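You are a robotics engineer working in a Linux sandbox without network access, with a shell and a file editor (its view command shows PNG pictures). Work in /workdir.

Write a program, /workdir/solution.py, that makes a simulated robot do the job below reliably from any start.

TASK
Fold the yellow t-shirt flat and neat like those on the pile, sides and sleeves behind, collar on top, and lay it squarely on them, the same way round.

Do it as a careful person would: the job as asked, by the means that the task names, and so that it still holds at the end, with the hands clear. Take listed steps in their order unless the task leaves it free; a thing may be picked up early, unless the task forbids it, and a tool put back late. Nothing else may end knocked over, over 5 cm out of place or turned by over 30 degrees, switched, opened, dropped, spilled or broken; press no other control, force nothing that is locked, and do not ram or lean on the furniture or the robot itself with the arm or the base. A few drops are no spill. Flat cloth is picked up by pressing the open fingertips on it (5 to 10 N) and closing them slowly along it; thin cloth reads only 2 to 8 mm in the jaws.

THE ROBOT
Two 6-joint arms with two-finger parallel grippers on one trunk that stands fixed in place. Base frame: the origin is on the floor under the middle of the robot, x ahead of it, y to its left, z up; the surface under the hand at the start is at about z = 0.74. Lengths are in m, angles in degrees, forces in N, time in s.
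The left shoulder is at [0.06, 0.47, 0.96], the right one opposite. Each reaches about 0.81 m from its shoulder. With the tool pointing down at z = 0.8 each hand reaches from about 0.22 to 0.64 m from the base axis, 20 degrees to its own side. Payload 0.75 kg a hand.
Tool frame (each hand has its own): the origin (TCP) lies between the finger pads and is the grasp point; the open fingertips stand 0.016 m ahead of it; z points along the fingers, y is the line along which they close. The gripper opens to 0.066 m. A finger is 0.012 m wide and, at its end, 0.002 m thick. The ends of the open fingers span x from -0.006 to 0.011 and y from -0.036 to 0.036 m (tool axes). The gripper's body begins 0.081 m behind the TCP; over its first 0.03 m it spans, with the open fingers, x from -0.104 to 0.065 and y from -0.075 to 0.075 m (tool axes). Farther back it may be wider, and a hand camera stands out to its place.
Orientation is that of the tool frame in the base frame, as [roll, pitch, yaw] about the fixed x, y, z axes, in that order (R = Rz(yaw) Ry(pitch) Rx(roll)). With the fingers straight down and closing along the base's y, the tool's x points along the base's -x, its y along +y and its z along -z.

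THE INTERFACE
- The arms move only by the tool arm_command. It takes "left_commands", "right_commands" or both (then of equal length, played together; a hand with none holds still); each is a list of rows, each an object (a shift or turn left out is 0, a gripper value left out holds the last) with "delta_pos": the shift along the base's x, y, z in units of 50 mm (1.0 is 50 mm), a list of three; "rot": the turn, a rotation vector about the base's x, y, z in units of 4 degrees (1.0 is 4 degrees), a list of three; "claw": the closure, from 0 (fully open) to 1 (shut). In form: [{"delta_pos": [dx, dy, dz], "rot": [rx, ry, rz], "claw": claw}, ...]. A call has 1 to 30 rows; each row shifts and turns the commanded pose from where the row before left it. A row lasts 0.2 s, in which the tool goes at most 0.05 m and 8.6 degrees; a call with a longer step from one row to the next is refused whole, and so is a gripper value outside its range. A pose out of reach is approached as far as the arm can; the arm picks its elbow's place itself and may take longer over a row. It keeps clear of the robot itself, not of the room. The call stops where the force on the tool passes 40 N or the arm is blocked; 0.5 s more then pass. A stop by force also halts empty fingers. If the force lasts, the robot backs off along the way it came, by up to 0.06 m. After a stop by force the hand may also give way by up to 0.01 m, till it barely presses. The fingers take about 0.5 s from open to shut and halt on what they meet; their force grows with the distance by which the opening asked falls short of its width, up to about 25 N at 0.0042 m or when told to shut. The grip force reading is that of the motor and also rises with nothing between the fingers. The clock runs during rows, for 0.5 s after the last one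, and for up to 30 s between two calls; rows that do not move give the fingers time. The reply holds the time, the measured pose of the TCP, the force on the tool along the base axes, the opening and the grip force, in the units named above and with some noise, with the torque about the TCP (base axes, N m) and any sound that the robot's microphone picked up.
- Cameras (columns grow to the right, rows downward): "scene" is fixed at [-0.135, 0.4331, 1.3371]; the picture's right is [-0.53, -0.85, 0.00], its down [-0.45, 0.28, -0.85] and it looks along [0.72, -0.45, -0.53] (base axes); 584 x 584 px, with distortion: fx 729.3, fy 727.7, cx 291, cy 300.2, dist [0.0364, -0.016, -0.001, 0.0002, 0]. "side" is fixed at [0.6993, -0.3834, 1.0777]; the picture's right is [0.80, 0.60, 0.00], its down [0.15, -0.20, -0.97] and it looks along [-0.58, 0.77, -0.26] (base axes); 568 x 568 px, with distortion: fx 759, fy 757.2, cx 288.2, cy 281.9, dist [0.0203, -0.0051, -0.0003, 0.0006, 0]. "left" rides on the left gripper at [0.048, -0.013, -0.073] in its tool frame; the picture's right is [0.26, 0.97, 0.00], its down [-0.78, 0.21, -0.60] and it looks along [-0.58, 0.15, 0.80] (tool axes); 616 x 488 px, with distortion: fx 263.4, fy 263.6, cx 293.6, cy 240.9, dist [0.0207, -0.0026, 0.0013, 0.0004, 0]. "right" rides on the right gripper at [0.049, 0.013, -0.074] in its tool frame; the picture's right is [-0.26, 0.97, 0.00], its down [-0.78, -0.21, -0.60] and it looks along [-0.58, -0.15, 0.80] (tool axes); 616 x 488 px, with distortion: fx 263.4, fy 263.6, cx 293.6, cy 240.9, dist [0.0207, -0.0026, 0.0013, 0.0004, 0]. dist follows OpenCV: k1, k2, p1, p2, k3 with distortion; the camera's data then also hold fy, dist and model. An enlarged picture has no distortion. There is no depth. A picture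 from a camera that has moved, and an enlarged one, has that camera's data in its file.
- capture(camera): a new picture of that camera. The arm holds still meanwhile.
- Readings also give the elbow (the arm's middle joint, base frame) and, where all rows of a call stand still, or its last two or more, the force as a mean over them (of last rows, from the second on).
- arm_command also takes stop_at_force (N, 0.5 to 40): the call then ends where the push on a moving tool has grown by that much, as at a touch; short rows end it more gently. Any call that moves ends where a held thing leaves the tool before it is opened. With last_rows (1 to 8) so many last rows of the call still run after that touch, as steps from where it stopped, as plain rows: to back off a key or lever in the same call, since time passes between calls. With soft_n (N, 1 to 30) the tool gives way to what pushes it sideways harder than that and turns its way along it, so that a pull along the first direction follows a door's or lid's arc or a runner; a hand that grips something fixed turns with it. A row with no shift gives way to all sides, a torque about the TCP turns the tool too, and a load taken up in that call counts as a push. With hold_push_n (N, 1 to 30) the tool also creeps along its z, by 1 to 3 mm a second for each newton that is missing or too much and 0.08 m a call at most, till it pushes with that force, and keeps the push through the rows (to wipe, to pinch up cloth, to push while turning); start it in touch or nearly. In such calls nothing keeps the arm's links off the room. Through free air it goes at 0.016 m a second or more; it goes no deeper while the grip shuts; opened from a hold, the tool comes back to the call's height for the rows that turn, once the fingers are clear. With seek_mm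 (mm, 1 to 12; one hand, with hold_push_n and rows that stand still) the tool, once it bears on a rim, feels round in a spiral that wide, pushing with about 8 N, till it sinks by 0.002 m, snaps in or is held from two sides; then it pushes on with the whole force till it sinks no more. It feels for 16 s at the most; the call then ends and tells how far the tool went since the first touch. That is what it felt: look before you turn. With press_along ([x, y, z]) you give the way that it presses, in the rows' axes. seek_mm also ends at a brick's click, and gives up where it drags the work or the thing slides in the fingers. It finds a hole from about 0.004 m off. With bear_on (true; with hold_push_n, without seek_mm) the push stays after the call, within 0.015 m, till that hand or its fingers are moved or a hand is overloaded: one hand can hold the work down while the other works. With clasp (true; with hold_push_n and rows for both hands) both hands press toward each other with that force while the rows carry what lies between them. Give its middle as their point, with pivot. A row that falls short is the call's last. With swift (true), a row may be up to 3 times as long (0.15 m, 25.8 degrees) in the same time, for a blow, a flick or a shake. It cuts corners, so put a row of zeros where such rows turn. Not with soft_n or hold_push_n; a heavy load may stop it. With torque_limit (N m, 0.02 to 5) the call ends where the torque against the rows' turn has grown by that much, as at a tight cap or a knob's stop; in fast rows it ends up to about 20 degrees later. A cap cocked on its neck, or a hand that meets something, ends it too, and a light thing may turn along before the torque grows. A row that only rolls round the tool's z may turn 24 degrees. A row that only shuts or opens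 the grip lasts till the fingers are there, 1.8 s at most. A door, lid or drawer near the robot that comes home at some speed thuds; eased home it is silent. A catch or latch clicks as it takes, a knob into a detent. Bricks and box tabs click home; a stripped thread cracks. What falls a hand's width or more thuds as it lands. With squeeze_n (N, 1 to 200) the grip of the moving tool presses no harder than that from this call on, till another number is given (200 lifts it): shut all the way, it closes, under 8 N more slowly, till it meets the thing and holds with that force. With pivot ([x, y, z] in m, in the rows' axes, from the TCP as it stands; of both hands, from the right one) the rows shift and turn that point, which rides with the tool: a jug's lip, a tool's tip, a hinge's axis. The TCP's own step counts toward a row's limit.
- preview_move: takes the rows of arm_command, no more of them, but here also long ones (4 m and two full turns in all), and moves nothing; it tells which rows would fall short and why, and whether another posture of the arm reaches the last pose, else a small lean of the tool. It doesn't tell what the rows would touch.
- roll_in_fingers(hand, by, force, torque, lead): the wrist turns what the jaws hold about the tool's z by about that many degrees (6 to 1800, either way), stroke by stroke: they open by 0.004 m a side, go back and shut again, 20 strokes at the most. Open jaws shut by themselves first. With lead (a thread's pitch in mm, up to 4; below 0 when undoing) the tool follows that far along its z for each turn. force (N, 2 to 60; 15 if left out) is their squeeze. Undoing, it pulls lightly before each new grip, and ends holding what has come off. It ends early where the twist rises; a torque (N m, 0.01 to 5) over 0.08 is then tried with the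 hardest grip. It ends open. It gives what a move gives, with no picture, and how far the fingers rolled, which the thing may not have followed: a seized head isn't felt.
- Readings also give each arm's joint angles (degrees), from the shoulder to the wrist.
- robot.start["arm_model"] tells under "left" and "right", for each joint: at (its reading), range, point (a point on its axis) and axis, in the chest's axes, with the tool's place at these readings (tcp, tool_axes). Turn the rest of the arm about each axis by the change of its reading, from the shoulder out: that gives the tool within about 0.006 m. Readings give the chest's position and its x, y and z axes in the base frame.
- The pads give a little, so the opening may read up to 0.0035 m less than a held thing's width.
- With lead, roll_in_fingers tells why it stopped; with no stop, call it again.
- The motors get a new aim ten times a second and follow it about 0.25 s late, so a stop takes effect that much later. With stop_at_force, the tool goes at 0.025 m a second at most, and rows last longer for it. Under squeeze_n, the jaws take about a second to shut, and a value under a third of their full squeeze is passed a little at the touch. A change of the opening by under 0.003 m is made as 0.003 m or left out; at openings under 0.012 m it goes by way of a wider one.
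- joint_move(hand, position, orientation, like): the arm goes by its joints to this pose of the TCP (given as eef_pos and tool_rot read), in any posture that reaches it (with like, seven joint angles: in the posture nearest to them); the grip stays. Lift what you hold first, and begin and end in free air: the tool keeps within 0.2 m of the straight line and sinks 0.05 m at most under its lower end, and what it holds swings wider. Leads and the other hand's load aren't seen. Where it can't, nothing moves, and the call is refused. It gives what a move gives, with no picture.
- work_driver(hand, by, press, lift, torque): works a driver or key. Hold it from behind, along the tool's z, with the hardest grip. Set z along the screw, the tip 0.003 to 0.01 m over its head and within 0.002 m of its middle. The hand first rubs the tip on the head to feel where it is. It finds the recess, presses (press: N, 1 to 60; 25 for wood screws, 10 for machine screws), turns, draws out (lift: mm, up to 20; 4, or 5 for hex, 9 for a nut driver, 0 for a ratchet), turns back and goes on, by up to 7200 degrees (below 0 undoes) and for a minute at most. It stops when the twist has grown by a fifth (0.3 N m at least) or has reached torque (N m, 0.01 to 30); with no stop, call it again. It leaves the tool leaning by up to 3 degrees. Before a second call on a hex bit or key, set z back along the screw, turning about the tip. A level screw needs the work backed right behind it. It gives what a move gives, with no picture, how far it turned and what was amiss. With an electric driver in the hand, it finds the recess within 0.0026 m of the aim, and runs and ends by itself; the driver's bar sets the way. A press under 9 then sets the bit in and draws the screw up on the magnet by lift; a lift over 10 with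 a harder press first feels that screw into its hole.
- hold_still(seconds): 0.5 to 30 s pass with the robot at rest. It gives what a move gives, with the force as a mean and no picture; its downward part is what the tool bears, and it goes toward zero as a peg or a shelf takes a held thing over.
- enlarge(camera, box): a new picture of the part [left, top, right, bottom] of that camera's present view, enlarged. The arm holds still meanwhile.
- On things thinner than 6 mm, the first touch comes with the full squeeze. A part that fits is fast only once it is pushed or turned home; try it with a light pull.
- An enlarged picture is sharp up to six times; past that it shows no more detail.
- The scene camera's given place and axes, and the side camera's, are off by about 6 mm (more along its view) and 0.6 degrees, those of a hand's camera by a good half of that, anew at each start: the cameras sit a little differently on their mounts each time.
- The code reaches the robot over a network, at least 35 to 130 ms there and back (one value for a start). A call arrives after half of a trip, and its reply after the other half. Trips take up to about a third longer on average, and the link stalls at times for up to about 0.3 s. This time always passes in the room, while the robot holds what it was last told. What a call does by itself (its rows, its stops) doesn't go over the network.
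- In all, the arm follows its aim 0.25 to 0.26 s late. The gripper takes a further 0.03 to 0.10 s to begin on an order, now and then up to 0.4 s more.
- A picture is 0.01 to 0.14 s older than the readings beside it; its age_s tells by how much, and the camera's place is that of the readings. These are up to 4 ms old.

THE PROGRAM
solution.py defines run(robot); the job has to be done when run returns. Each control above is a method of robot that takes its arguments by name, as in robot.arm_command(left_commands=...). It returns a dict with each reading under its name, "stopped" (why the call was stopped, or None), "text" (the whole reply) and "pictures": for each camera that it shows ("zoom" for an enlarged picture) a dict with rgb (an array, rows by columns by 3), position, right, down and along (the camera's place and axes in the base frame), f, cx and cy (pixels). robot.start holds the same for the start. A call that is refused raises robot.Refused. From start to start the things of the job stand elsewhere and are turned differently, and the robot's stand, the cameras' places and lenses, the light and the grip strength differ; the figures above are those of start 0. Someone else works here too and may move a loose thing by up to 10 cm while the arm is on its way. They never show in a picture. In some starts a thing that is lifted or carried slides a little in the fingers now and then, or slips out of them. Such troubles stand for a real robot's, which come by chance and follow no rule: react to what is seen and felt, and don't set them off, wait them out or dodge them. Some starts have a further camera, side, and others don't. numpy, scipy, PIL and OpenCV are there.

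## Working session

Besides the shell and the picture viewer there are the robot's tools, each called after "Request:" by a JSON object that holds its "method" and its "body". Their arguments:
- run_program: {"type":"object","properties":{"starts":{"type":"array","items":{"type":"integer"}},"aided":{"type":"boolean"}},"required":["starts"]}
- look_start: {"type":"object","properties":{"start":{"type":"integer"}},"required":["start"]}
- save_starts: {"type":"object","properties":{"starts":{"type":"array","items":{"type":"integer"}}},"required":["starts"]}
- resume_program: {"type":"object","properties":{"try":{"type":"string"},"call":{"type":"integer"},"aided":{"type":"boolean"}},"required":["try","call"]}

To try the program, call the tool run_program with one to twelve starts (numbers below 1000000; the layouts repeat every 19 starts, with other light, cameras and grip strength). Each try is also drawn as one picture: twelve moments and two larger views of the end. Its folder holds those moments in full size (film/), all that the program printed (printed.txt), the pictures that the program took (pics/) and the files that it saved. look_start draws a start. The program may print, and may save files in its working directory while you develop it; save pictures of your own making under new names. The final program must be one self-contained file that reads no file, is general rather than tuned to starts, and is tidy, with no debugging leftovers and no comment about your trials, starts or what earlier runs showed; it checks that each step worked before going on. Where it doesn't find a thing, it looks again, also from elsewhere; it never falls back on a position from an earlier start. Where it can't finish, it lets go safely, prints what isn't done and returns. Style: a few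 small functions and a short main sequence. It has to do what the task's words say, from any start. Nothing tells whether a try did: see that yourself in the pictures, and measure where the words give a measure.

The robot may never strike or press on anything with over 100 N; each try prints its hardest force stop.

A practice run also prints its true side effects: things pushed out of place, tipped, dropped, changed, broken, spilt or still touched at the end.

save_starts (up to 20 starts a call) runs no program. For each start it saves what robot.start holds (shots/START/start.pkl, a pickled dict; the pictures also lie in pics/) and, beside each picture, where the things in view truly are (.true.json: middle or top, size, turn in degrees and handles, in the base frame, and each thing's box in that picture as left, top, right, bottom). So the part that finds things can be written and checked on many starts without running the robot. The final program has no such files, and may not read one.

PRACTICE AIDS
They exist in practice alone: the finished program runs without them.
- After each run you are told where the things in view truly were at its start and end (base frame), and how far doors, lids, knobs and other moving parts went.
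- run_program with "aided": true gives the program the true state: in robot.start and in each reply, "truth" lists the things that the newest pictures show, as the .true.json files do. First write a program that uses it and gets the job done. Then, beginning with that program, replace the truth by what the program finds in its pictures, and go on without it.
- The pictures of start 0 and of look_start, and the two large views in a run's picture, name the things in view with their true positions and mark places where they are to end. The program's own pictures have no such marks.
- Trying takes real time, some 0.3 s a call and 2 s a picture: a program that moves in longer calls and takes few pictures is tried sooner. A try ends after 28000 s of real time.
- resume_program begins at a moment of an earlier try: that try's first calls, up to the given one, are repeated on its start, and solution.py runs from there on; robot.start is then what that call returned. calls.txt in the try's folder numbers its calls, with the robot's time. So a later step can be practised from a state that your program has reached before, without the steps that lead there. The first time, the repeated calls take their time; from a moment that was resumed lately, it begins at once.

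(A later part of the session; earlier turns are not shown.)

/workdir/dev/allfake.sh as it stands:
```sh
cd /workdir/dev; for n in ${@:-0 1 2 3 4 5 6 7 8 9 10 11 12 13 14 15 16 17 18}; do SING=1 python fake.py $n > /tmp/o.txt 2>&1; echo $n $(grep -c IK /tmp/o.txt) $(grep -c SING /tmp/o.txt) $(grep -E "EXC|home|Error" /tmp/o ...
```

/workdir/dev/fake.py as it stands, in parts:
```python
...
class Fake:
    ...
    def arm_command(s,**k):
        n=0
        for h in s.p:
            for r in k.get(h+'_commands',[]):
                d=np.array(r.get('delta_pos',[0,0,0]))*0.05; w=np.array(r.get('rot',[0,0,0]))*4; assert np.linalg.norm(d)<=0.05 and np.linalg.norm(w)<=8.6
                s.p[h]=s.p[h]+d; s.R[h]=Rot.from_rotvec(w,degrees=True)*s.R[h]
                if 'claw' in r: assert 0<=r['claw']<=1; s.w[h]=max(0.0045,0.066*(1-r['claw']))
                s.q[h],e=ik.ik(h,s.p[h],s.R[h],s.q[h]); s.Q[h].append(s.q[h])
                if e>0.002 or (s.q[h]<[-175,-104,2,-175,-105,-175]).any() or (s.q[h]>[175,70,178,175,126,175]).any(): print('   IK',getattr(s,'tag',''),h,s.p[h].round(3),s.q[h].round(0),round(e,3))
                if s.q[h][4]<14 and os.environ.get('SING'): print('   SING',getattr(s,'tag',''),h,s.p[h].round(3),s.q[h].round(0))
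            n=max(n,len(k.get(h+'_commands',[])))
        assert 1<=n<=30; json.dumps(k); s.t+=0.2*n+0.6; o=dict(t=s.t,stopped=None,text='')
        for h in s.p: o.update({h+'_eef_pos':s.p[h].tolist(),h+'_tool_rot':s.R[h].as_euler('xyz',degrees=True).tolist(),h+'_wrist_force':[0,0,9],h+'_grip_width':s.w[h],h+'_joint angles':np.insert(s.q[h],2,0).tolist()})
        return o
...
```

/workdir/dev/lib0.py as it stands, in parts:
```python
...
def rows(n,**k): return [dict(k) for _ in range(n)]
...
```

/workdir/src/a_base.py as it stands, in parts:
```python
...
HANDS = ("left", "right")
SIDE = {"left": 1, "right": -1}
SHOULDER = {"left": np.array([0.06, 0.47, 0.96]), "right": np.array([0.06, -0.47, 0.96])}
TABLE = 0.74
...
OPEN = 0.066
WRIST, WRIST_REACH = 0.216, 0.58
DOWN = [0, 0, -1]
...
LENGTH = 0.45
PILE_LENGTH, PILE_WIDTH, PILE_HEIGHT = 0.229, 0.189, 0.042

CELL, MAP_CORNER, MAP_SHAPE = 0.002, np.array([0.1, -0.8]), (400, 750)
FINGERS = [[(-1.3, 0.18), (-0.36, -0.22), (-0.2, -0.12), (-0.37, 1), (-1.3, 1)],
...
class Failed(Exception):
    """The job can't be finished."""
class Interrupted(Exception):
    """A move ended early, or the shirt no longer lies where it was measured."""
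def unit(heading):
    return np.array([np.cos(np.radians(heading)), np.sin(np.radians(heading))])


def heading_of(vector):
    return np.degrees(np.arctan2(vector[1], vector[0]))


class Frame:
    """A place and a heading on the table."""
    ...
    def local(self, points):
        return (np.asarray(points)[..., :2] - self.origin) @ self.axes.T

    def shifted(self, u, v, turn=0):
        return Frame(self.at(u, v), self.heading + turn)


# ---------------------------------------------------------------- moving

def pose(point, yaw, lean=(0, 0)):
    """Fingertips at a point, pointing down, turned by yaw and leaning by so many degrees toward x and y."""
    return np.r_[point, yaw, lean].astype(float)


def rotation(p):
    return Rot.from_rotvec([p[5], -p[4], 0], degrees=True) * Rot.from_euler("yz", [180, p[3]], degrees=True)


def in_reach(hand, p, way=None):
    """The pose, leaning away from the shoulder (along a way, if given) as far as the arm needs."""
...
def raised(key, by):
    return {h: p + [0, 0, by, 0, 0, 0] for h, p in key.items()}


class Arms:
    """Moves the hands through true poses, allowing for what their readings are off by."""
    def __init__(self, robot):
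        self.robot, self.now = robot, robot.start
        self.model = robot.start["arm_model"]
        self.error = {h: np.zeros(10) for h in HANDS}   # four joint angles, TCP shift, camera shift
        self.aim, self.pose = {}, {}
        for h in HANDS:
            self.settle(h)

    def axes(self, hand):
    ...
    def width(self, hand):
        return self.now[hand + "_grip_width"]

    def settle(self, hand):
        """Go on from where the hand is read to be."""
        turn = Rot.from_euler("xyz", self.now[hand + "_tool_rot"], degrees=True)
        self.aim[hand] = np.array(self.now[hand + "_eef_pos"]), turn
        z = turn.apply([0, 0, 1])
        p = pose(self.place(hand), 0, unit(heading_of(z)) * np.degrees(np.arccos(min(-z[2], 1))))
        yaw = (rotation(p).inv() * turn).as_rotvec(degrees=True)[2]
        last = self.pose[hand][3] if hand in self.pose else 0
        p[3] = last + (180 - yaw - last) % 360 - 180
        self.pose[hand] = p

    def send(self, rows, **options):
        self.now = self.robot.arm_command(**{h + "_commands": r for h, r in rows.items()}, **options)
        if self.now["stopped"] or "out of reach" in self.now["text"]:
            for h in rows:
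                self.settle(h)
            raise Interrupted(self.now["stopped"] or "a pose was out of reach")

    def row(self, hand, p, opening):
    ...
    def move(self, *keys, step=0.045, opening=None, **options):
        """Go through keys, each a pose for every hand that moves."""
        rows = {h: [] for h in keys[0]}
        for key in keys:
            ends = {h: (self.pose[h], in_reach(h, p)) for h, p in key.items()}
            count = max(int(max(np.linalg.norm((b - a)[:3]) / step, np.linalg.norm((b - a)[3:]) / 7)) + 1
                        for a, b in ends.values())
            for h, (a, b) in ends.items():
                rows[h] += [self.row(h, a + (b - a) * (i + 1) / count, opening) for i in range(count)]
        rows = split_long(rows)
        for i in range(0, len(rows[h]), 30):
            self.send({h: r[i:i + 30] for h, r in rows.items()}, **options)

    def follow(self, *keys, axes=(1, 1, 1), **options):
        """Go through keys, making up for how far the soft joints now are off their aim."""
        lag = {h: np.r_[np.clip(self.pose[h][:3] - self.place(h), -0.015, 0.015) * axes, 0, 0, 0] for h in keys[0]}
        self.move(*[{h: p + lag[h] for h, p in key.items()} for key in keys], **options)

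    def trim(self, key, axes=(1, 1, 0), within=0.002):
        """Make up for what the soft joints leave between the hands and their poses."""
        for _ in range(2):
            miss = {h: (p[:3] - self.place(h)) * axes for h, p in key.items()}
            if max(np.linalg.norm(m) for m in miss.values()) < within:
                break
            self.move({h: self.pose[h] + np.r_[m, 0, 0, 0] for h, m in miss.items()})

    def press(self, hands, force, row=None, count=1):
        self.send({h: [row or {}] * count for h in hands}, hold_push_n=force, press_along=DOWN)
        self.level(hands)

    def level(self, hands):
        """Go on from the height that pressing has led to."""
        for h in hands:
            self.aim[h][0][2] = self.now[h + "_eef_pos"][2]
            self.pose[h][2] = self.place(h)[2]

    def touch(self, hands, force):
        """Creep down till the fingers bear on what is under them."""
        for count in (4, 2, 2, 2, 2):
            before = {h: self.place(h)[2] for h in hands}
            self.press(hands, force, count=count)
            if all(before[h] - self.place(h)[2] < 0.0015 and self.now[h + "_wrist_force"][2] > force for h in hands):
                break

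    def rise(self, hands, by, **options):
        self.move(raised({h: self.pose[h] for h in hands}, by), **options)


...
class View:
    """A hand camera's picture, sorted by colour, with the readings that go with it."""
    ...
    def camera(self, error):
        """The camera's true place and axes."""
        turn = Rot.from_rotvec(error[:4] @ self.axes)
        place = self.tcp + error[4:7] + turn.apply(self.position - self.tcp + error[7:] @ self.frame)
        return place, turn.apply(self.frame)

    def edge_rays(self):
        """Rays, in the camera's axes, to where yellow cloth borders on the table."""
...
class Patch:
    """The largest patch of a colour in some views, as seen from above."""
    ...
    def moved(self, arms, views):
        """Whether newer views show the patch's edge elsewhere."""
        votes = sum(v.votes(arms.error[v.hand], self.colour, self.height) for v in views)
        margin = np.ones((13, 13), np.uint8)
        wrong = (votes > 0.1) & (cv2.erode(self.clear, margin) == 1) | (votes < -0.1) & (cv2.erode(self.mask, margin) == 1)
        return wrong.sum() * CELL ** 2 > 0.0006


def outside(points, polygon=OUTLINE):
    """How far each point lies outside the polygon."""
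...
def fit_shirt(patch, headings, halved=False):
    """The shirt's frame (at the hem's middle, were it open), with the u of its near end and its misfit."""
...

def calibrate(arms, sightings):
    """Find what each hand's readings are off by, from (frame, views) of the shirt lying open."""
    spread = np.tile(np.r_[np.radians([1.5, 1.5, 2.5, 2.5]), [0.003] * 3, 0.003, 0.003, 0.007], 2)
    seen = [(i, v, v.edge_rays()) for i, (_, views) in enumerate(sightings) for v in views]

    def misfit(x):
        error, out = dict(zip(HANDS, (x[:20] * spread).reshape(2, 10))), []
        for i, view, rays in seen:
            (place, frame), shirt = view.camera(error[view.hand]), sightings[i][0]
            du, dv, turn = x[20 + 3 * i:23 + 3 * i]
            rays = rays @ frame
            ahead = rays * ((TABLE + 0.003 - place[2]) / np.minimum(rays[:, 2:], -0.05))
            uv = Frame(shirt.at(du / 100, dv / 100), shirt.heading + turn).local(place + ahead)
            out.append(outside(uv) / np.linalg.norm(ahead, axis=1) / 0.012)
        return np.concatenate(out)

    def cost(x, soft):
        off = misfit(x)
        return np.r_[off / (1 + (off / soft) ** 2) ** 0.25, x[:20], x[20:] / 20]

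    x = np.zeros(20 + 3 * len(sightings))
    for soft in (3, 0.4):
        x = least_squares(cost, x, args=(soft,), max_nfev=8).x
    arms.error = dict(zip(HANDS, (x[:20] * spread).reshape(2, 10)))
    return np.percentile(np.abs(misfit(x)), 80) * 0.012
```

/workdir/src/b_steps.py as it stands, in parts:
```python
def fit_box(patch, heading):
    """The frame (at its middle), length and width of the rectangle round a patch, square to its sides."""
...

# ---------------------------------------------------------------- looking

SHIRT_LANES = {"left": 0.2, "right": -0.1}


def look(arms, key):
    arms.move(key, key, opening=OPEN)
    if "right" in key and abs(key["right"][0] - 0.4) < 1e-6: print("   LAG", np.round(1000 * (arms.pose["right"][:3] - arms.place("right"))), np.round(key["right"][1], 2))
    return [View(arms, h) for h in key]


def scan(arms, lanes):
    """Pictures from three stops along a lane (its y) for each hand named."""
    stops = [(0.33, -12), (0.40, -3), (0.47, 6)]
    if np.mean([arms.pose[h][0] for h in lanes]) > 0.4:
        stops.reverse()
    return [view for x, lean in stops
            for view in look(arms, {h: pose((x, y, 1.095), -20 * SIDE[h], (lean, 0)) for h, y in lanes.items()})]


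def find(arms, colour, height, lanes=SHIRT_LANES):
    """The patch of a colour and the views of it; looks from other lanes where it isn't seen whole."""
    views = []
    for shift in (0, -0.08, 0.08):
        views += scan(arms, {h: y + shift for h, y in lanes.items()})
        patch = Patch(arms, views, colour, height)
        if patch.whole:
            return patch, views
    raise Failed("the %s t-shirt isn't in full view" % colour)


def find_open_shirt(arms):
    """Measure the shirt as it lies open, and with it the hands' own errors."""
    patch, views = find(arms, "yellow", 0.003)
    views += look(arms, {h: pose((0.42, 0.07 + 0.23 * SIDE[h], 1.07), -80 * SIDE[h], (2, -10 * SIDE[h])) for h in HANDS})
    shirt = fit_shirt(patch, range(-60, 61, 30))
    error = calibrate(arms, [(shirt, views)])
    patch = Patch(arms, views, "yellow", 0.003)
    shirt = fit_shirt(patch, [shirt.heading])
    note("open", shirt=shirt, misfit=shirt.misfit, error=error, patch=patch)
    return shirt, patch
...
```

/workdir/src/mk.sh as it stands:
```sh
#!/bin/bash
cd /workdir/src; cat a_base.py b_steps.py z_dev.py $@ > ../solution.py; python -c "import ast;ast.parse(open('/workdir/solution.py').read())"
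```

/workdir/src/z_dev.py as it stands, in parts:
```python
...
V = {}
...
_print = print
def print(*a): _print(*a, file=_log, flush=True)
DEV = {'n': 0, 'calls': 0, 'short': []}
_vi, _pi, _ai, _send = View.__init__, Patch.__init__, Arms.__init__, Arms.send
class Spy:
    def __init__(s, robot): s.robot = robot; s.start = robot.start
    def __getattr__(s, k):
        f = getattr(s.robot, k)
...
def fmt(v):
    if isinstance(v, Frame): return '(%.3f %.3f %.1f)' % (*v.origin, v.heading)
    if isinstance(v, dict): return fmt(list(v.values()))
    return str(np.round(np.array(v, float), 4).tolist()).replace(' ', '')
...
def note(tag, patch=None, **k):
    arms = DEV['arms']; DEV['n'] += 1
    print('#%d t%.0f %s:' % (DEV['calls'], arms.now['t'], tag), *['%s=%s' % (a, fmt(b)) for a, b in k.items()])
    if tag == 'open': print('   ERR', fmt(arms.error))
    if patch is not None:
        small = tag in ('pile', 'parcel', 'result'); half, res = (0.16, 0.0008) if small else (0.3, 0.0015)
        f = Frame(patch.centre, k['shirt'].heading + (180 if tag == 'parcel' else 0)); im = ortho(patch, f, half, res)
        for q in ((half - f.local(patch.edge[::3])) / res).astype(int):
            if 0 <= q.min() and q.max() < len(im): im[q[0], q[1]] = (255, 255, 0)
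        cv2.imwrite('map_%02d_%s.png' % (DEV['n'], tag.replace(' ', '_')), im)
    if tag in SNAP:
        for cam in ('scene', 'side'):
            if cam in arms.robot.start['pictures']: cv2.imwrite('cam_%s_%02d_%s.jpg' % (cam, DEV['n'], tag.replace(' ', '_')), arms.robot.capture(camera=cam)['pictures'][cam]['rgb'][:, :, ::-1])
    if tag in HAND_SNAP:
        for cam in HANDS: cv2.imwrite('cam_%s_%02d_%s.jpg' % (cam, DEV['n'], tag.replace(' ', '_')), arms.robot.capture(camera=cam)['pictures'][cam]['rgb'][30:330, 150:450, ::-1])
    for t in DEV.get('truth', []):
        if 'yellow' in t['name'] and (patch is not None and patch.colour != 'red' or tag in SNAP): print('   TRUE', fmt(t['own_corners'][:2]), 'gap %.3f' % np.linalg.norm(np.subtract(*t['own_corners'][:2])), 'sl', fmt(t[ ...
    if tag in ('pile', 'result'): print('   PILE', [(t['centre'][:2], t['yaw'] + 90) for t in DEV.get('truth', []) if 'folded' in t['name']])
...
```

View /workdir/runs/031_start8/film.png

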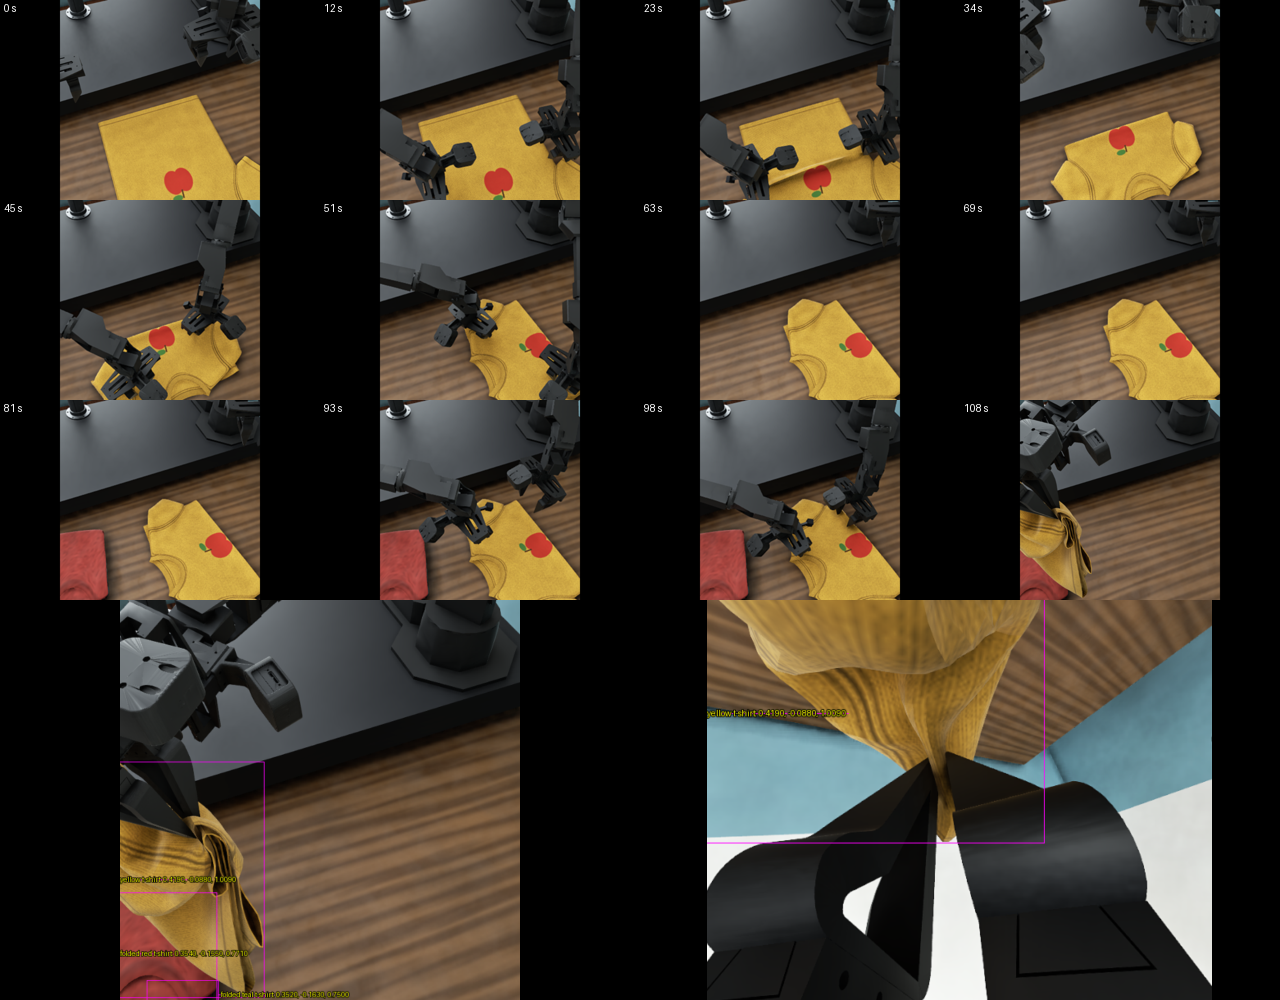

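```bash
cd /workdir; for r in runs/031_* runs/030_*; do echo -n "${r#*start}:" $(grep -E " (open|half):" $r/log.txt | grep -o "misfit=[0-9.]*" | sed 's/misfit=0.0//') "| "; done; echo; cat dev/first.py; python - <<'E'
import cv2,numpy as np,glob
ims=[]
for n in (8,2,4,11):
    fs=sorted(glob.glob('/workdir/runs/031_start%d/map_*half.png'%n)); ims.append(np.vstack([cv2.imread(f)[80:320] for f in fs[:2]]))
cv2.imwrite('/workdir/pics/m.png',np.hstack(ims))
E
```

```text
0: 018 219 23 | 10: 019 | 11: 02 097 083 | 13: 019 093 093 | 15: 017 086 108 | 17: 017 099 089 | 18: 017 088 073 | 2: 017 101 099 | 4: 016 101 095 | 5: 018 101 102 | 7: 016 074 076 | 8: 019 214 216 | 0: 018 215 235 | 10: 019 225 225 | 11: 02 099 09 | 13: 018 192 212 | 15: 017 093 106 | 17: 017 118 108 | 18: 018 07 22 | 2: 017 087 074 | 4: 016 097 091 | 5: 019 1 093 | 7: 015 234 238 | 8: 019 232 228 | 
# usage: first.py run tag idx size cols  -> montage of the idx-th map with the tag
import sys,glob,cv2,numpy as np
run,tag,idx,size,c=sys.argv[1],sys.argv[2],int(sys.argv[3]),int(sys.argv[4]),int(sys.argv[5]); I=[]
for r in sorted(glob.glob('/workdir/runs/'+run+'_*'),key=lambda p:int(p.split('start')[1])):
    fs=sorted(glob.glob(r+'/*'+tag+'*.*g'))
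    if not fs or idx>=len(fs): continue
    im=cv2.resize(cv2.imread(fs[idx]),(size,size),interpolation=cv2.INTER_AREA); cv2.putText(im,r.split('start')[1],(3,16),0,0.6,(0,255,0),2); I.append(im)
I+=[I[0]*0]*(-len(I)%c)
cv2.imwrite('/workdir/pics/m.png',np.vstack([np.hstack(I[i:i+c]) for i in range(0,len(I),c)]))
```

View /workdir/pics/m.png

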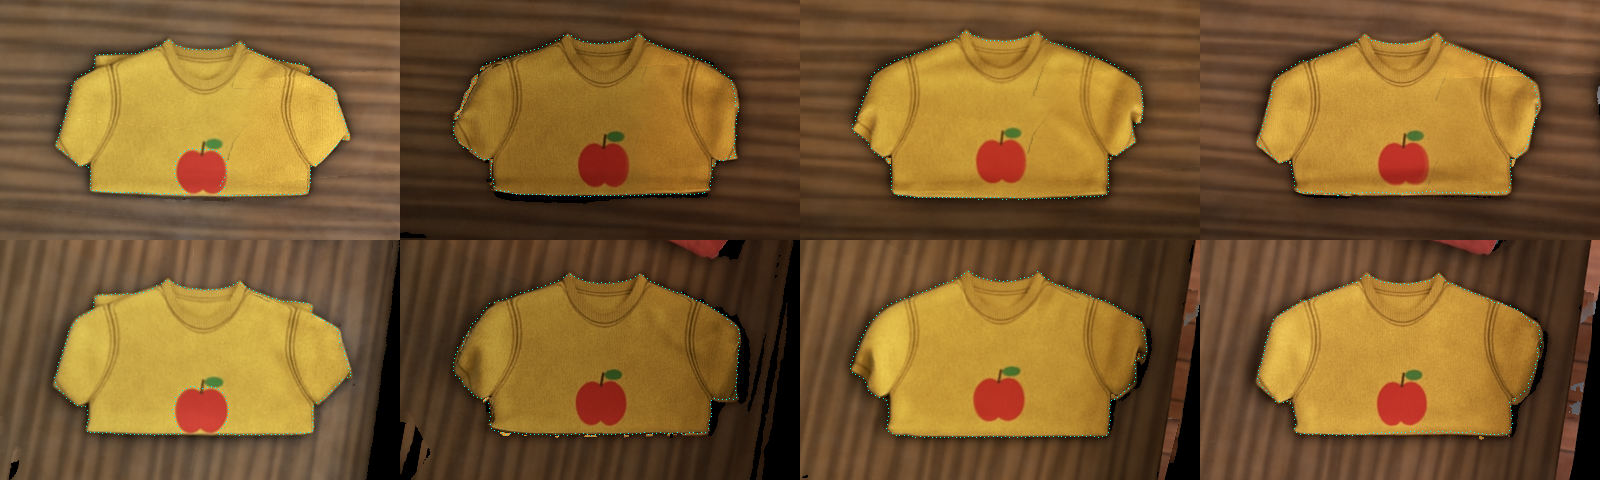

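```bash
cd /workdir/src; cp a_base.py a_o1.py; cp b_steps.py b_o2.py; python - <<'E'
s=open('a_base.py').read()
a=s.index('def calibrate(')
s=s[:a]+'''def calibrate(arms, shirt, views):
    """Find what each hand's readings are off by, from views of the shirt lying open."""
    spread = np.tile(np.r_[np.radians([1.5, 1.5, 2.5, 2.5]), [0.003] * 3, 0.003, 0.003, 0.007], 2)
    seen = [(view, view.edge_rays()) for view in views]

    def errors(x):
        return dict(zip(HANDS, (x[:20] * spread).reshape(2, 10)))

    def cost(x, soft):
        frame, off = shirt.shifted(x[20] / 100, x[21] / 100, x[22]), []
        for view, rays in seen:
            place, axes = view.camera(errors(x)[view.hand])
            rays = rays @ axes
            ahead = rays * ((TABLE + HEIGHTS["open"] - place[2]) / np.minimum(rays[:, 2:], -0.05))
            off.append(outside(frame.local(place + ahead)) / np.linalg.norm(ahead, axis=1) / 0.012)
        off = np.concatenate(off)
        return np.r_[off / (1 + (off / soft) ** 2) ** 0.25, x[:20], x[20:] / 20]

    x = np.zeros(23)
    for soft in (3, 0.4):
        x = least_squares(cost, x, args=(soft,), max_nfev=8).x
    arms.error = errors(x)
'''
s=s.replace('''PILE_LENGTH, PILE_WIDTH, PILE_HEIGHT = 0.229, 0.189, 0.042
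''','''PILE_LENGTH, PILE_WIDTH, PILE_HEIGHT = 0.229, 0.189, 0.042
HEIGHTS = {"open": 0.003, "halved": 0.005, "red": 0.036, "folded": 0.056}   # of each outline over the table
''')
s=s.replace('''        return Frame(self.at(u, v), self.heading + turn)
''','''        return Frame(self.at(u, v), self.heading + turn)

    def near(self, other, within):
        """Whether x, y and heading all differ by less than is given."""
        return all(np.abs(np.r_[self.origin - other.origin, self.heading - other.heading]) < within)
''')
s=s.replace('''        if self.now["stopped"] or "out of reach" in self.now["text"]:
            for h in rows:
                self.settle(h)
            raise Interrupted(self.now["stopped"] or "a pose was out of reach")
''','''        if self.now["stopped"]:
            self.settle(rows)
            raise Interrupted(self.now["stopped"])
        return self.now["text"]
''')
s=s.replace('''        for i in range(0, len(rows[h]), 30):
            self.send({h: r[i:i + 30] for h, r in rows.items()}, **options)
''','''        replies = [self.send({h: r[i:i + 30] for h, r in rows.items()}, **options) for i in range(0, len(rows[h]), 30)]
        if "out of reach" in "".join(replies):
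            self.settle(rows)
''')
s=s.replace('''        for h in HANDS:
            self.settle(h)
''','''        self.settle(HANDS)
''')
a=s.index('    def settle('); b=s.index('    def send(')
s=s[:a]+'''    def settle(self, hands):
        """Go on from where the hands are read to be."""
        for h in hands:
            turn = Rot.from_euler("xyz", self.now[h + "_tool_rot"], degrees=True)
            z = turn.apply([0, 0, 1])
            p = pose(self.place(h), 0, unit(heading_of(z)) * np.degrees(np.arccos(min(-z[2], 1))))
            yaw = (rotation(p).inv() * turn).as_rotvec(degrees=True)[2]
            last = self.pose[h][3] if h in self.pose else 0
            p[3] = last + (180 - yaw - last) % 360 - 180
            self.aim[h], self.pose[h] = (np.array(self.now[h + "_eef_pos"]), turn), p

'''+s[b:]
open('a_base.py','w').write(s)

s=open('b_steps.py').read()
s=s[:s.index('# ---------------------------------------------------------------- looking')]+'''# ---------------------------------------------------------------- looking

SHIRT_LANES = {"left": 0.2, "right": -0.1}
REST = {"left": pose((0.36, 0.3, 1.05), -20), "right": pose((0.36, -0.4, 1.05), 20)}


def look(arms, key):
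    arms.move(key, key, opening=OPEN)
    return [View(arms, h) for h in key]


def scan(arms, lanes):
    """Pictures from three stops along a lane (its y) for each hand named."""
    stops = [(0.33, -12), (0.40, -3), (0.47, 6)]
    if np.mean([arms.pose[h][0] for h in lanes]) > 0.4:
        stops.reverse()
    return [view for x, lean in stops
            for view in look(arms, {h: pose((x, y, 1.095), -20 * SIDE[h], (lean, 0)) for h, y in lanes.items()})]


def find(arms, colour, height, lanes=SHIRT_LANES):
    """The patch of a colour and the views of it; looks from other lanes where it isn't seen whole."""
    views = []
    for shift in (0, -0.08, 0.08):
        views += scan(arms, {h: y + shift for h, y in lanes.items()})
        patch = Patch(arms, views, colour, height)
        if patch.whole:
            return patch, views
    raise Interrupted("the %s t-shirt isn't in full view" % colour)


def find_open_shirt(arms):
    """Measure the shirt as it lies open, and with it the hands' own errors."""
    patch, views = find(arms, "yellow", HEIGHTS["open"])
    views += look(arms, {h: pose((0.42, 0.07 + 0.23 * SIDE[h], 1.07), -80 * SIDE[h], (2, -10 * SIDE[h])) for h in HANDS})
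    shirt, known = fit_shirt(patch, range(-60, 61, 30)), arms.error
    calibrate(arms, shirt, views)
    patch = Patch(arms, views, "yellow", HEIGHTS["open"])
    shirt = fit_shirt(patch, [shirt.heading])
    note("open", shirt=shirt, misfit=shirt.misfit, patch=patch)
    if shirt.misfit > 0.012:
        arms.error = known
        raise Interrupted("the yellow t-shirt doesn't lie open and flat")
    return shirt, patch


def find_halved_shirt(arms):
    patch, _ = find(arms, "yellow", HEIGHTS["halved"])
    shirt = fit_shirt(patch, range(-100, 21, 15), halved=True)
    note("half", shirt=shirt, fold=shirt.end, misfit=shirt.misfit, area=patch.area, patch=patch)
    if shirt.misfit > 0.04 or abs(shirt.end - MIDDLE) > 0.04:
        raise Interrupted("the yellow t-shirt doesn't lie flat and folded in half")
    return shirt, patch


class Pile:
    """The pile's place, kept up to date from pictures of the shirt on its top."""

    def __init__(self, arms):
        self.arms, self.colour, self.offset, self.home = arms, "red", (0, 0, 0), None
        self.frame = self.top = self.patch = None

    def measure(self):
        lane, heading = (min(self.frame.origin[1], -0.1), self.frame.heading) if self.frame else (REST["right"][1], 0)
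        self.patch, _ = find(self.arms, self.colour, HEIGHTS[self.colour], {"right": lane})
        self.top = fit_box(self.patch, heading)
        self.frame = self.top.shifted(*self.offset)
        note("pile" if self.colour == "red" else "result", shirt=self.top, length=self.top.length, width=self.top.width, patch=self.patch)

    def covered(self):
        """Go by the yellow shirt from now on; returns how far its corners lie off the pile's edges."""
        frame, self.colour = self.frame, "folded"
        self.measure()
        self.frame, self.offset = frame, (*self.top.local(frame.origin), frame.heading - self.top.heading)
        corners = [self.top.at(u * self.top.length, v * self.top.width) for u in (-0.5, 0.5) for v in (-0.5, 0.5)]
        note("offset", at=frame.local(self.top.origin), turn=self.top.heading - frame.heading, corners=np.abs(frame.local(corners)) - [PILE_LENGTH / 2, PILE_WIDTH / 2])
        return np.abs(np.abs(frame.local(corners)) - [PILE_LENGTH / 2, PILE_WIDTH / 2]).max()


# ---------------------------------------------------------------- handling

def approach(arms, key, patch, opening):
    """Bring the fingertips just over their places, if the patch still lies where it was seen."""
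    if patch.moved(arms, look(arms, raised(key, 0.08))):
        raise Interrupted("the %s t-shirt has been moved" % patch.colour)
    arms.follow(raised(key, 0.012), axes=(0, 0, 0.5), step=0.025, opening=opening)
    arms.trim(key)


def pinch(arms, key, patch, opening):
    """Press the open fingertips on the cloth and shut them; a hand that gets too little tries again."""
    approach(arms, key, patch, opening)
    empty = list(key)
    for force in (V["force"], 9, 10):
        arms.touch(empty, force)
        arms.press(empty, force, {"claw": 1})
        note("pinch", widths=[arms.width(h) for h in key], miss=[arms.place(h) - key[h][:3] for h in key])
        empty = [h for h in key if arms.width(h) < 0.0026]
        if not empty:
            return
        arms.move(*[raised({h: key[h] for h in empty}, by) for by in (0.002, 0.002, 0.025, 0.012)], opening=opening + 0.005)
    raise Interrupted("the fingers missed the cloth")


def let_go(arms, hands, opening, away):
    """Open a little, then draw the fingers out up and away."""
    start = {h: arms.pose[h] for h in hands}
    arms.move({h: p + np.r_[0.2 * away, 0, 0, 0, 0] for h, p in start.items()}, step=0.0015, opening=opening)
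    arms.move(*[{h: p + np.r_[away, up, 0, 0, 0] for h, p in start.items()} for up in (0.04, 0.1)], step=0.025)


def withdraw(arms):
    """Put down what is held, and bring both hands up and to rest."""
    holding = [h for h in HANDS if 0.0012 < arms.width(h) < 0.015]
    if holding:
        arms.move({h: raised(arms.pose, min(TABLE + 0.07 - arms.pose[h][2], 0))[h] for h in holding}, step=0.03)
        let_go(arms, holding, 0.03, np.zeros(2))
    arms.move({h: raised(arms.pose, max(TABLE + 0.2 - arms.pose[h][2], 0))[h] for h in HANDS}, REST, opening=OPEN)


def drag(arms, patch, start, goal, handles):
    """Turn and shift the cloth from one frame to another under both hands, which keep it taut."""
    shift, turn = goal.origin - start.origin, goal.heading - start.heading

    def key(part, heights):
        frame, taut = Frame(start.origin + part * shift, start.heading + part * turn), 1 + 0.013 * min(1, 4 * part)
        return {h: pose(frame.at(*taut * np.array(handles[h]), heights[h]), frame.heading + 20) for h in HANDS}

    approach(arms, key(0, dict.fromkeys(HANDS, patch.height)), patch, 0.03)
    arms.touch(HANDS, 3)
    parts = np.linspace(0, 1, int(max(abs(turn) / 4, np.linalg.norm(shift) / 0.02)) + 2)[1:]
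    arms.move(*[key(part, {h: arms.pose[h][2] - TABLE for h in HANDS}) for part in parts], hold_push_n=3, press_along=DOWN)
    arms.level(HANDS)
    arms.rise(HANDS, 0.1)


# ---------------------------------------------------------------- sliding the pile

PUSH_LEAN = 14


def push_spot(ahead, far, turn):
    """Where a push has to bear, as u + iv, for the pile to go so far ahead and to turn (radians)."""
    half = np.where(np.real(ahead) != 0, PILE_LENGTH, PILE_WIDTH) / 2
    return -ahead * (half + 0.009j * turn / (far + 1e-9))


def plan_push(pile, goal, within):
    """The first of up to three pushes along arcs that best bring the pile to a goal, out of many drawn at random."""
    rng, count = np.random.default_rng(0), 100000
    place, heading = complex(*pile.frame.origin), np.radians(pile.frame.heading)
    end, end_heading = complex(*goal.origin), np.radians(goal.heading)
    rightmost, cost, pushes = min(place.imag, end.imag, -0.52) - 0.02, 0, []

    def wrists(lean):
        back = WRIST * np.sin(np.radians(lean))
        return np.array([at + (spot - (back + gap) * ahead) * np.exp(1j * angle)
                         for at, angle, gap in ((*start, 0.04), (place, heading, 0))])

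    for used in (0.4, 0.8, 1):
        ahead = rng.choice([1j, -1j, 1, -1], count, p=[0.4, 0.4, 0.1, 0.1])
        bend = np.where(ahead.real == 0, 4.5, 2.5)
        far = rng.uniform(0.03, 0.35, count) * (rng.random(count) < used)
        turn = far * bend * rng.uniform(-1, 1, count)
        if used == 1:
            turn = end_heading - heading + rng.normal(0, 0.1, count)
            far = np.clip(((end - place) / ahead / np.exp(1j * (heading + turn / 2))).real, 0, 0.35)
            turn = np.clip(turn, -bend * far, bend * far)
        spot, start = push_spot(ahead, far, turn), (place, heading)
        place, heading = place + far * ahead * np.exp(1j * (heading + turn / 2)), heading + turn
        left, right = (abs(wrists(lean) - complex(*SHOULDER[h][:2])).max(0) < WRIST_REACH
                       for h, lean in zip(HANDS, (36, -10 if pile.colour == "red" else 12)))
        free = ((wrists(25).real.min(0) > 0.18 + 0.07 * abs(ahead.imag)) & (place.real > 0.31)
                & (rightmost < place.imag) & (place.imag < -0.08) & (abs(heading) < 0.8))
        cost = cost + (far > 0) * (2 + 3 * far + abs(turn) + 1.5 * abs(ahead.real) + 1e6 * ~(free & (left | right)))
        pushes.append((np.where(right, "right", "left"), ahead, far, turn))
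    misses = [(place - end).real, (place - end).imag, np.degrees(heading - end_heading)]
    best = np.argmin(cost + sum(5 * (miss / most) ** 2 for miss, most in zip(misses, within)) + 1e6 * (cost == 0))
    note("plan", cost=cost[best], miss=[m[best] for m in misses], arcs=[[p[1][best].real, p[1][best].imag, p[2][best], np.degrees(p[3][best])] for p in pushes if p[2][best]])
    return next([value[best] for value in one] for one in pushes if one[2][best] > 0)


def push(arms, pile, hand, ahead, far, turn):
    """Push the pile along an arc by the foot of one edge, with the open fingers just clear of the table."""
    spot, count = push_spot(ahead, far, turn), int(far / 0.015) + 1
    step = far * ahead / count / np.sinc(turn / 2 / np.pi) * np.exp(0.5j * turn / count)
    frames = [pile.frame]
    for _ in range(count):
        frames.append(frames[-1].shifted(step.real, step.imag, np.degrees(turn) / count))

    def key(frame, gap, height):
        at, yaw = spot - gap * ahead, frame.heading + 90 * ahead.imag
        way = np.array([ahead.real, ahead.imag]) @ frame.axes
        return {hand: in_reach(hand, pose(frame.at(at.real, at.imag, height), yaw, lean * way), way)}

    lean = PUSH_LEAN
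    if hand == "left":
        lean = max(lean, np.linalg.norm(key(frames[-1], 0, 0)[hand][4:]))
        arms.move({"right": REST["right"]})
    note("push", hand=SIDE[hand], ahead=[ahead.real, ahead.imag], far=far, aside=0, turn=np.degrees(turn), goal=frames[-1])
    approach(arms, key(frames[0], 0.04, 0.002), pile.patch, OPEN)
    arms.touch([hand], 6)
    glide = np.clip(arms.place(hand)[2] - TABLE + 0.006, 0.005, 0.014)
    note("z0", z=arms.place(hand)[2] - TABLE)
    arms.move(key(frames[0], 0.04, glide + 0.025), key(frames[0], 0.035, glide + 0.01))
    arms.follow(key(frames[0], 0.016, glide), axes=(0.5, 0.5, 0.5))
    pile.home = pile.home or pile.frame
    for i in range(0, count + 1, 3):    # fingers that sink while they push jam the pile, so they only sink off it
        height, high = arms.pose[hand][2] - TABLE, arms.place(hand)[2] - TABLE - glide
        note("z", z=high + glide, lag=height - high - glide, f=np.round(arms.now[hand + "_wrist_force"]))
        if high > 0.006 and i > 0:
            arms.move(key(frames[i - 1], 0.02, height), key(frames[i - 1], 0.02, height - high))
            height -= high
        heights = np.linspace(height, height + max(-0.8 * high, 0.0005), 4)[1:]
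        arms.follow(*[key(frame, 0, z) for frame, z in zip(frames[i:i + 3], heights)], axes=(0.5, 0.5, 0))
    note("pushed", miss=arms.place(hand) - key(frames[-1], 0, 0)[hand][:3], lean=np.linalg.norm(arms.pose[hand][4:]))
    arms.follow(key(frames[-1], 0.035, glide + 0.01), key(frames[-1], 0.04, 0.12), axes=(0, 0, 1))
    if hand == "left":
        arms.move({"left": REST["left"]})


def slide_pile(arms, pile, goal, within):
    """Push and measure the pile till it lies near a goal."""
    for tries in range(7):
        if pile.frame.near(goal, np.multiply(within, 1 + 0.1 * max(tries - 3, 0))):
            return
        push(arms, pile, *plan_push(pile, goal, within))
        pile.measure()
    if not pile.frame.near(goal, np.multiply(within, 1.4)):
        raise Failed("the pile won't slide to its place")


# ---------------------------------------------------------------- the steps

MIDDLE, FOLD = 0.214, 0.092         # the u of the fold across and the v of the side folds
HALVED = Frame((0.33, 0.1), 0)      # the middle of the fold across, once it is made
TURNED = Frame((0.45, 0.16), -85)   # the middle of the halved shirt, when its right fold line is picked up
WORK = Frame((0.415, -0.12), -20)   # where both hands reach over the pile


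def fold_in_half(arms):
    """Lift the shirt across its middle and lay it down toward the robot, with the hem behind."""
    shirt, patch = find_open_shirt(arms)

    def key(frame, u, height, tip=0, half=0.152):
        return {h: in_reach(h, pose(frame.at(u, SIDE[h] * half, height), frame.heading - 90 * SIDE[h],
                                    np.array([tip, -8 * SIDE[h]]) @ frame.axes), frame.axes[0]) for h in HANDS}

    pinch(arms, key(shirt, MIDDLE, HEIGHTS["open"], half=0.15), patch, 0.045)
    arms.move(key(shirt, MIDDLE + 0.03, 0.13), key(HALVED, 0.24, 0.27), step=0.04)
    note("hang1", widths=[arms.width(h) for h in HANDS], z=[arms.place(h)[2] for h in HANDS])
    arms.move(*[key(HALVED, u, height, 10) for u, height in ((0.22, 0.205), (0.13, 0.155), (0.03, 0.05), (0, 0.012))], step=0.03)
    let_go(arms, HANDS, 0.025, -0.012 * HALVED.axes[0])


def turn_shirt(arms):
    """Slide the halved shirt round till both hands reach its right fold line and the pile has room."""
    for _ in range(3):
        shirt, patch = find_halved_shirt(arms)
        if shirt.shifted(0.33, 0).near(TURNED, (0.03, 0.025, 12)):
            return
        drag(arms, patch, shirt.shifted(0.33, 0), TURNED, {"left": (-0.06, 0.11), "right": (0.04, -0.11)})
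    raise Failed("the yellow t-shirt won't slide round")


def fetch_pile(arms, pile):
    arms.move(REST)
    pile.measure()
    slide_pile(arms, pile, WORK, (0.027, 0.016, 12))


def fold_onto_pile(arms, pile):
    """Lift the shirt by its right fold line, lay its left side on the pile and bring the rest back over it."""
    shirt, patch = find_halved_shirt(arms)
    ends = {"left": shirt.end + 0.02, "right": min(0.39, 2 * shirt.end - 0.03)}
    top = pile.frame.shifted(0.009, 0.002, -1.5).shifted(-(shirt.end + LENGTH) / 2, 0)
    between = Frame((shirt.at(0.3, 0) + top.at(0.3, 0)) / 2, (shirt.heading + top.heading) / 2).shifted(-0.3, 0)

    def key(frame, v, height, tip=0, skew=0, taut=0.002, way=None):
        return {h: in_reach(h, pose(frame.at(u - SIDE[h] * taut, v + skew * (h == "left"), height), frame.heading,
                                    np.array([4 + 10 * SIDE[h], tip]) @ frame.axes), way) for h, u in ends.items()}

    def over(*path):
        return [key(top, v, PILE_HEIGHT + height, tip, skew) for v, height, tip, skew in path]

    pinch(arms, key(shirt, -FOLD, HEIGHTS["halved"], taut=0, way=shirt.axes[0]), patch, 0.05)
    arms.move(key(shirt, 0.03 - FOLD, 0.15), key(shirt, -0.04, 0.25), key(between, 0, 0.385), *over((-0.06, 0.35, 0, 0.015)), step=0.04)
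    note("hang2", widths=[arms.width(h) for h in HANDS], miss=[arms.place(h) - arms.pose[h][:3] for h in HANDS], lean=[np.linalg.norm(arms.pose[h][4:]) for h in HANDS])
    arms.move(*over((-0.055, 0.33, 0, 0.015), (0.035, 0.245, 0, 0.015), (0.11, 0.178, 0, 0.015)), step=0.03)
    arms.move(*over((0.06, 0.135, 10, 0), (-0.045, 0.055, 15, 0)), step=0.03)
    arms.follow(*over((-0.075, 0.02, 15, 0)), axes=(0.7, 0.7, 0.7), step=0.02)
    note("on pile", widths=[arms.width(h) for h in HANDS], lean=[arms.pose[h][4:] @ top.axes.T for h in HANDS])
    let_go(arms, HANDS, 0.03, -0.015 * top.axes[1])
    arms.move({"left": REST["left"]})


def flatten(arms, pile):
    """Pat the folded end flat and check that the shirt lies squarely on the pile."""
    pile.covered()
    keys = [{"right": pose(pile.top.at(0.016 - pile.top.length / 2, v, PILE_HEIGHT + 0.004 + up), pile.top.heading)}
            for v in (0.048, 0.02, -0.015, -0.048) for up in (0.05, 0.01, 0, 0, 0.04, 0.07)]
    arms.move(*keys)
    if pile.covered() > 0.025:
        raise Failed("the yellow t-shirt doesn't lie squarely on the pile")


def return_pile(arms, pile):
    if pile.home:
        pile.measure()
        slide_pile(arms, pile, pile.home, (0.025, 0.025, 15))
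    withdraw(arms)


def attempt(arms, step, *things):
    """Do a step, starting it afresh where it is interrupted; tells whether it got done."""
    for _ in range(4):
        try:
            step(arms, *things)
            return True
        except (Failed, Interrupted, arms.robot.Refused) as error:
            why = error
            note("again: %s" % error)
        with contextlib.suppress(Interrupted, arms.robot.Refused):
            arms.settle(HANDS)
            withdraw(arms)
        if isinstance(why, Failed):
            break
    print("Not done: %s, as %s." % (step.__name__.replace("_", " "), why))
    return False


def run(robot):
    arms = Arms(robot)
    pile = Pile(arms)
    if attempt(arms, fold_in_half) and attempt(arms, turn_shirt):
        if attempt(arms, fetch_pile, pile) and attempt(arms, fold_onto_pile, pile):
            attempt(arms, flatten, pile)
        attempt(arms, return_pile, pile)
'''
open('b_steps.py','w').write(s)
s=open('a_base.py').read().replace('import cv2\n','import contextlib\n\nimport cv2\n'); open('a_base.py','w').write(s)
s=open('z_dev.py').read()
s=s.replace("def print(*a): _print(*a, file=_log, flush=True)","def print(*a):\n    _print(*a, file=_log, flush=True)\n    if str(a[0]).startswith('Not done'): _print(*a)")
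s=s.replace("s.start = robot.start\n","s.start = robot.start; s.Refused = robot.Refused\n")
s=s.replace("    if tag == 'open': print('   ERR', fmt(arms.error))","    if tag == 'open': print('   ERR', fmt(arms.error))\n    if tag == 'offset' and 'truth' in DEV: print('   FULL', [t for t in DEV['truth'] if 'yellow' in t['name']])")
open('z_dev.py','w').write(s)
E
cat > v1.py <<'E'
def variants(n):
    return dict(force=8)
SNAP=()
E
./mk.sh v1.py; cd ..; cat > dev/pushes.py <<'E'
import sys,glob,re,numpy as np
for r in sorted(glob.glob('/workdir/runs/'+sys.argv[1]+'_*'),key=lambda p:int(p.split('start')[1])):
    if len(sys.argv)>2 and r.split('start')[1] not in sys.argv[2].split(','): continue
    L=open(r+'/log.txt').read().split('\n'); n=int(r.split('start')[1]); print('==',n,'(%d)'%(n%19)); cur=None; meas=None
    for l in L:
        if ' push:' in l:
            m=re.search(r'hand=(\S+) ahead=(\S+) far=(\S+) aside=\S+ turn=(\S+) goal=\((.*)\)',l); goal=np.array(m[5].split(),float); a=eval(m[2])
            cur='%s(%d,%d) %.2f/%+3.0f'%('L' if m[1]=='1.0' else 'R',a[0],a[1],float(m[3]),float(m[4]))
        elif cur and ' z0:' in l: z0=float(l.split('z=')[1]); cur+=' T%.0f:'%(1000*z0)
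        elif cur and ' z:' in l: cur+=' %.0f'%(1000*(float(re.search(r'z=(\S+)',l)[1])-z0))
        elif cur and ' pushed' in l: cur+=' %.0f l%.0f'%(1000*(eval(re.search(r'miss=(\S+)',l)[1])[2]-z0),float(l.split('lean=')[1]))
        elif 'NOTE' in l:
            t=' !!'+re.sub(r'\(.*hand\): (the force on the tool passed its limit at)?','',l[8:]).replace('stopped in ','')[:90]
            if cur: cur+=t
            else: print('  ',t)
        elif 'again:' in l and not cur: print('  ',l[:120])
        elif re.search(r' (pile|result): ',l): meas=np.array(re.search(r'shirt=\((.*)\)',l)[1].split(),float)
        elif cur and 'PILE' in l:
            P=eval(l[8:]) or [(meas[:2],meas[2])]; print('  ',cur,'| err',[(round(1000*(p[0][0]-goal[0])),round(1000*(p[0][1]-goal[1])),round(p[1]-goal[2])) for p in P]); cur=None
        elif ' on pile' in l: print('   --')
E
sed -i "s/s.t+=0.2\*n+0.6; o=dict/s.t+=0.2*n+0.6; o=dict/" dev/fake.py; time bash dev/allfake.sh 0 4 8 18 2; cat /tmp/o.txt | tail -5
```

```text
0 0 13 home miss [-0.002 0.006] 1 R(-1,0)0.17/-17 R(0,1)0.22/-0 | L(0,-1)0.12/31 R(0,-1)0.12/-0 R(1,0)0.08/-12
4 0 0 home miss [-0.002 0. ] 0 R(0,1)0.04/5 R(-1,0)0.05/0 R(0,1)0.22/-52 R(0,-1)0.13/-29 R(0,1)0.12/-25 L(0,-1)0.04/-9 R(0,1)0.04/-10 L(0,-1)0.05/6 R(0,-1)0.21/26
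8 0 0 home miss [-0.002 0. ] -1 R(0,-1)0.05/-13 R(0,1)0.31/-38 | L(0,-1)0.10/17 R(0,-1)0.21/18 R(0,1)0.06/16
18 0 0 home miss [-0.002 -0. ] 1 R(0,-1)0.16/18 R(0,1)0.18/45 R(-1,0)0.13/18 R(0,1)0.14/12 | L(0,-1)0.12/31 R(0,-1)0.15/-17 R(0,1)0.09/-11 R(1,0)0.13/-6
2 0 0 home miss [-0.001 0.001] 0 R(0,1)0.10/-13 R(0,1)0.34/-13 | L(0,-1)0.10/17 R(0,-1)0.24/-18 R(0,-1)0.10/26
left [ 21.  -3.  45. -31.  16. -90.] [ 77.  63. 133.  36. 112.  69.] t 215
right [ -46.  -16.   45.  -32.   24. -149.] [ 64.  61. 148.  33. 115. 151.] t 215
home miss [-0.001  0.001] 0
real	1m7.052s
user	0m56.343s
sys	0m4.713s
```

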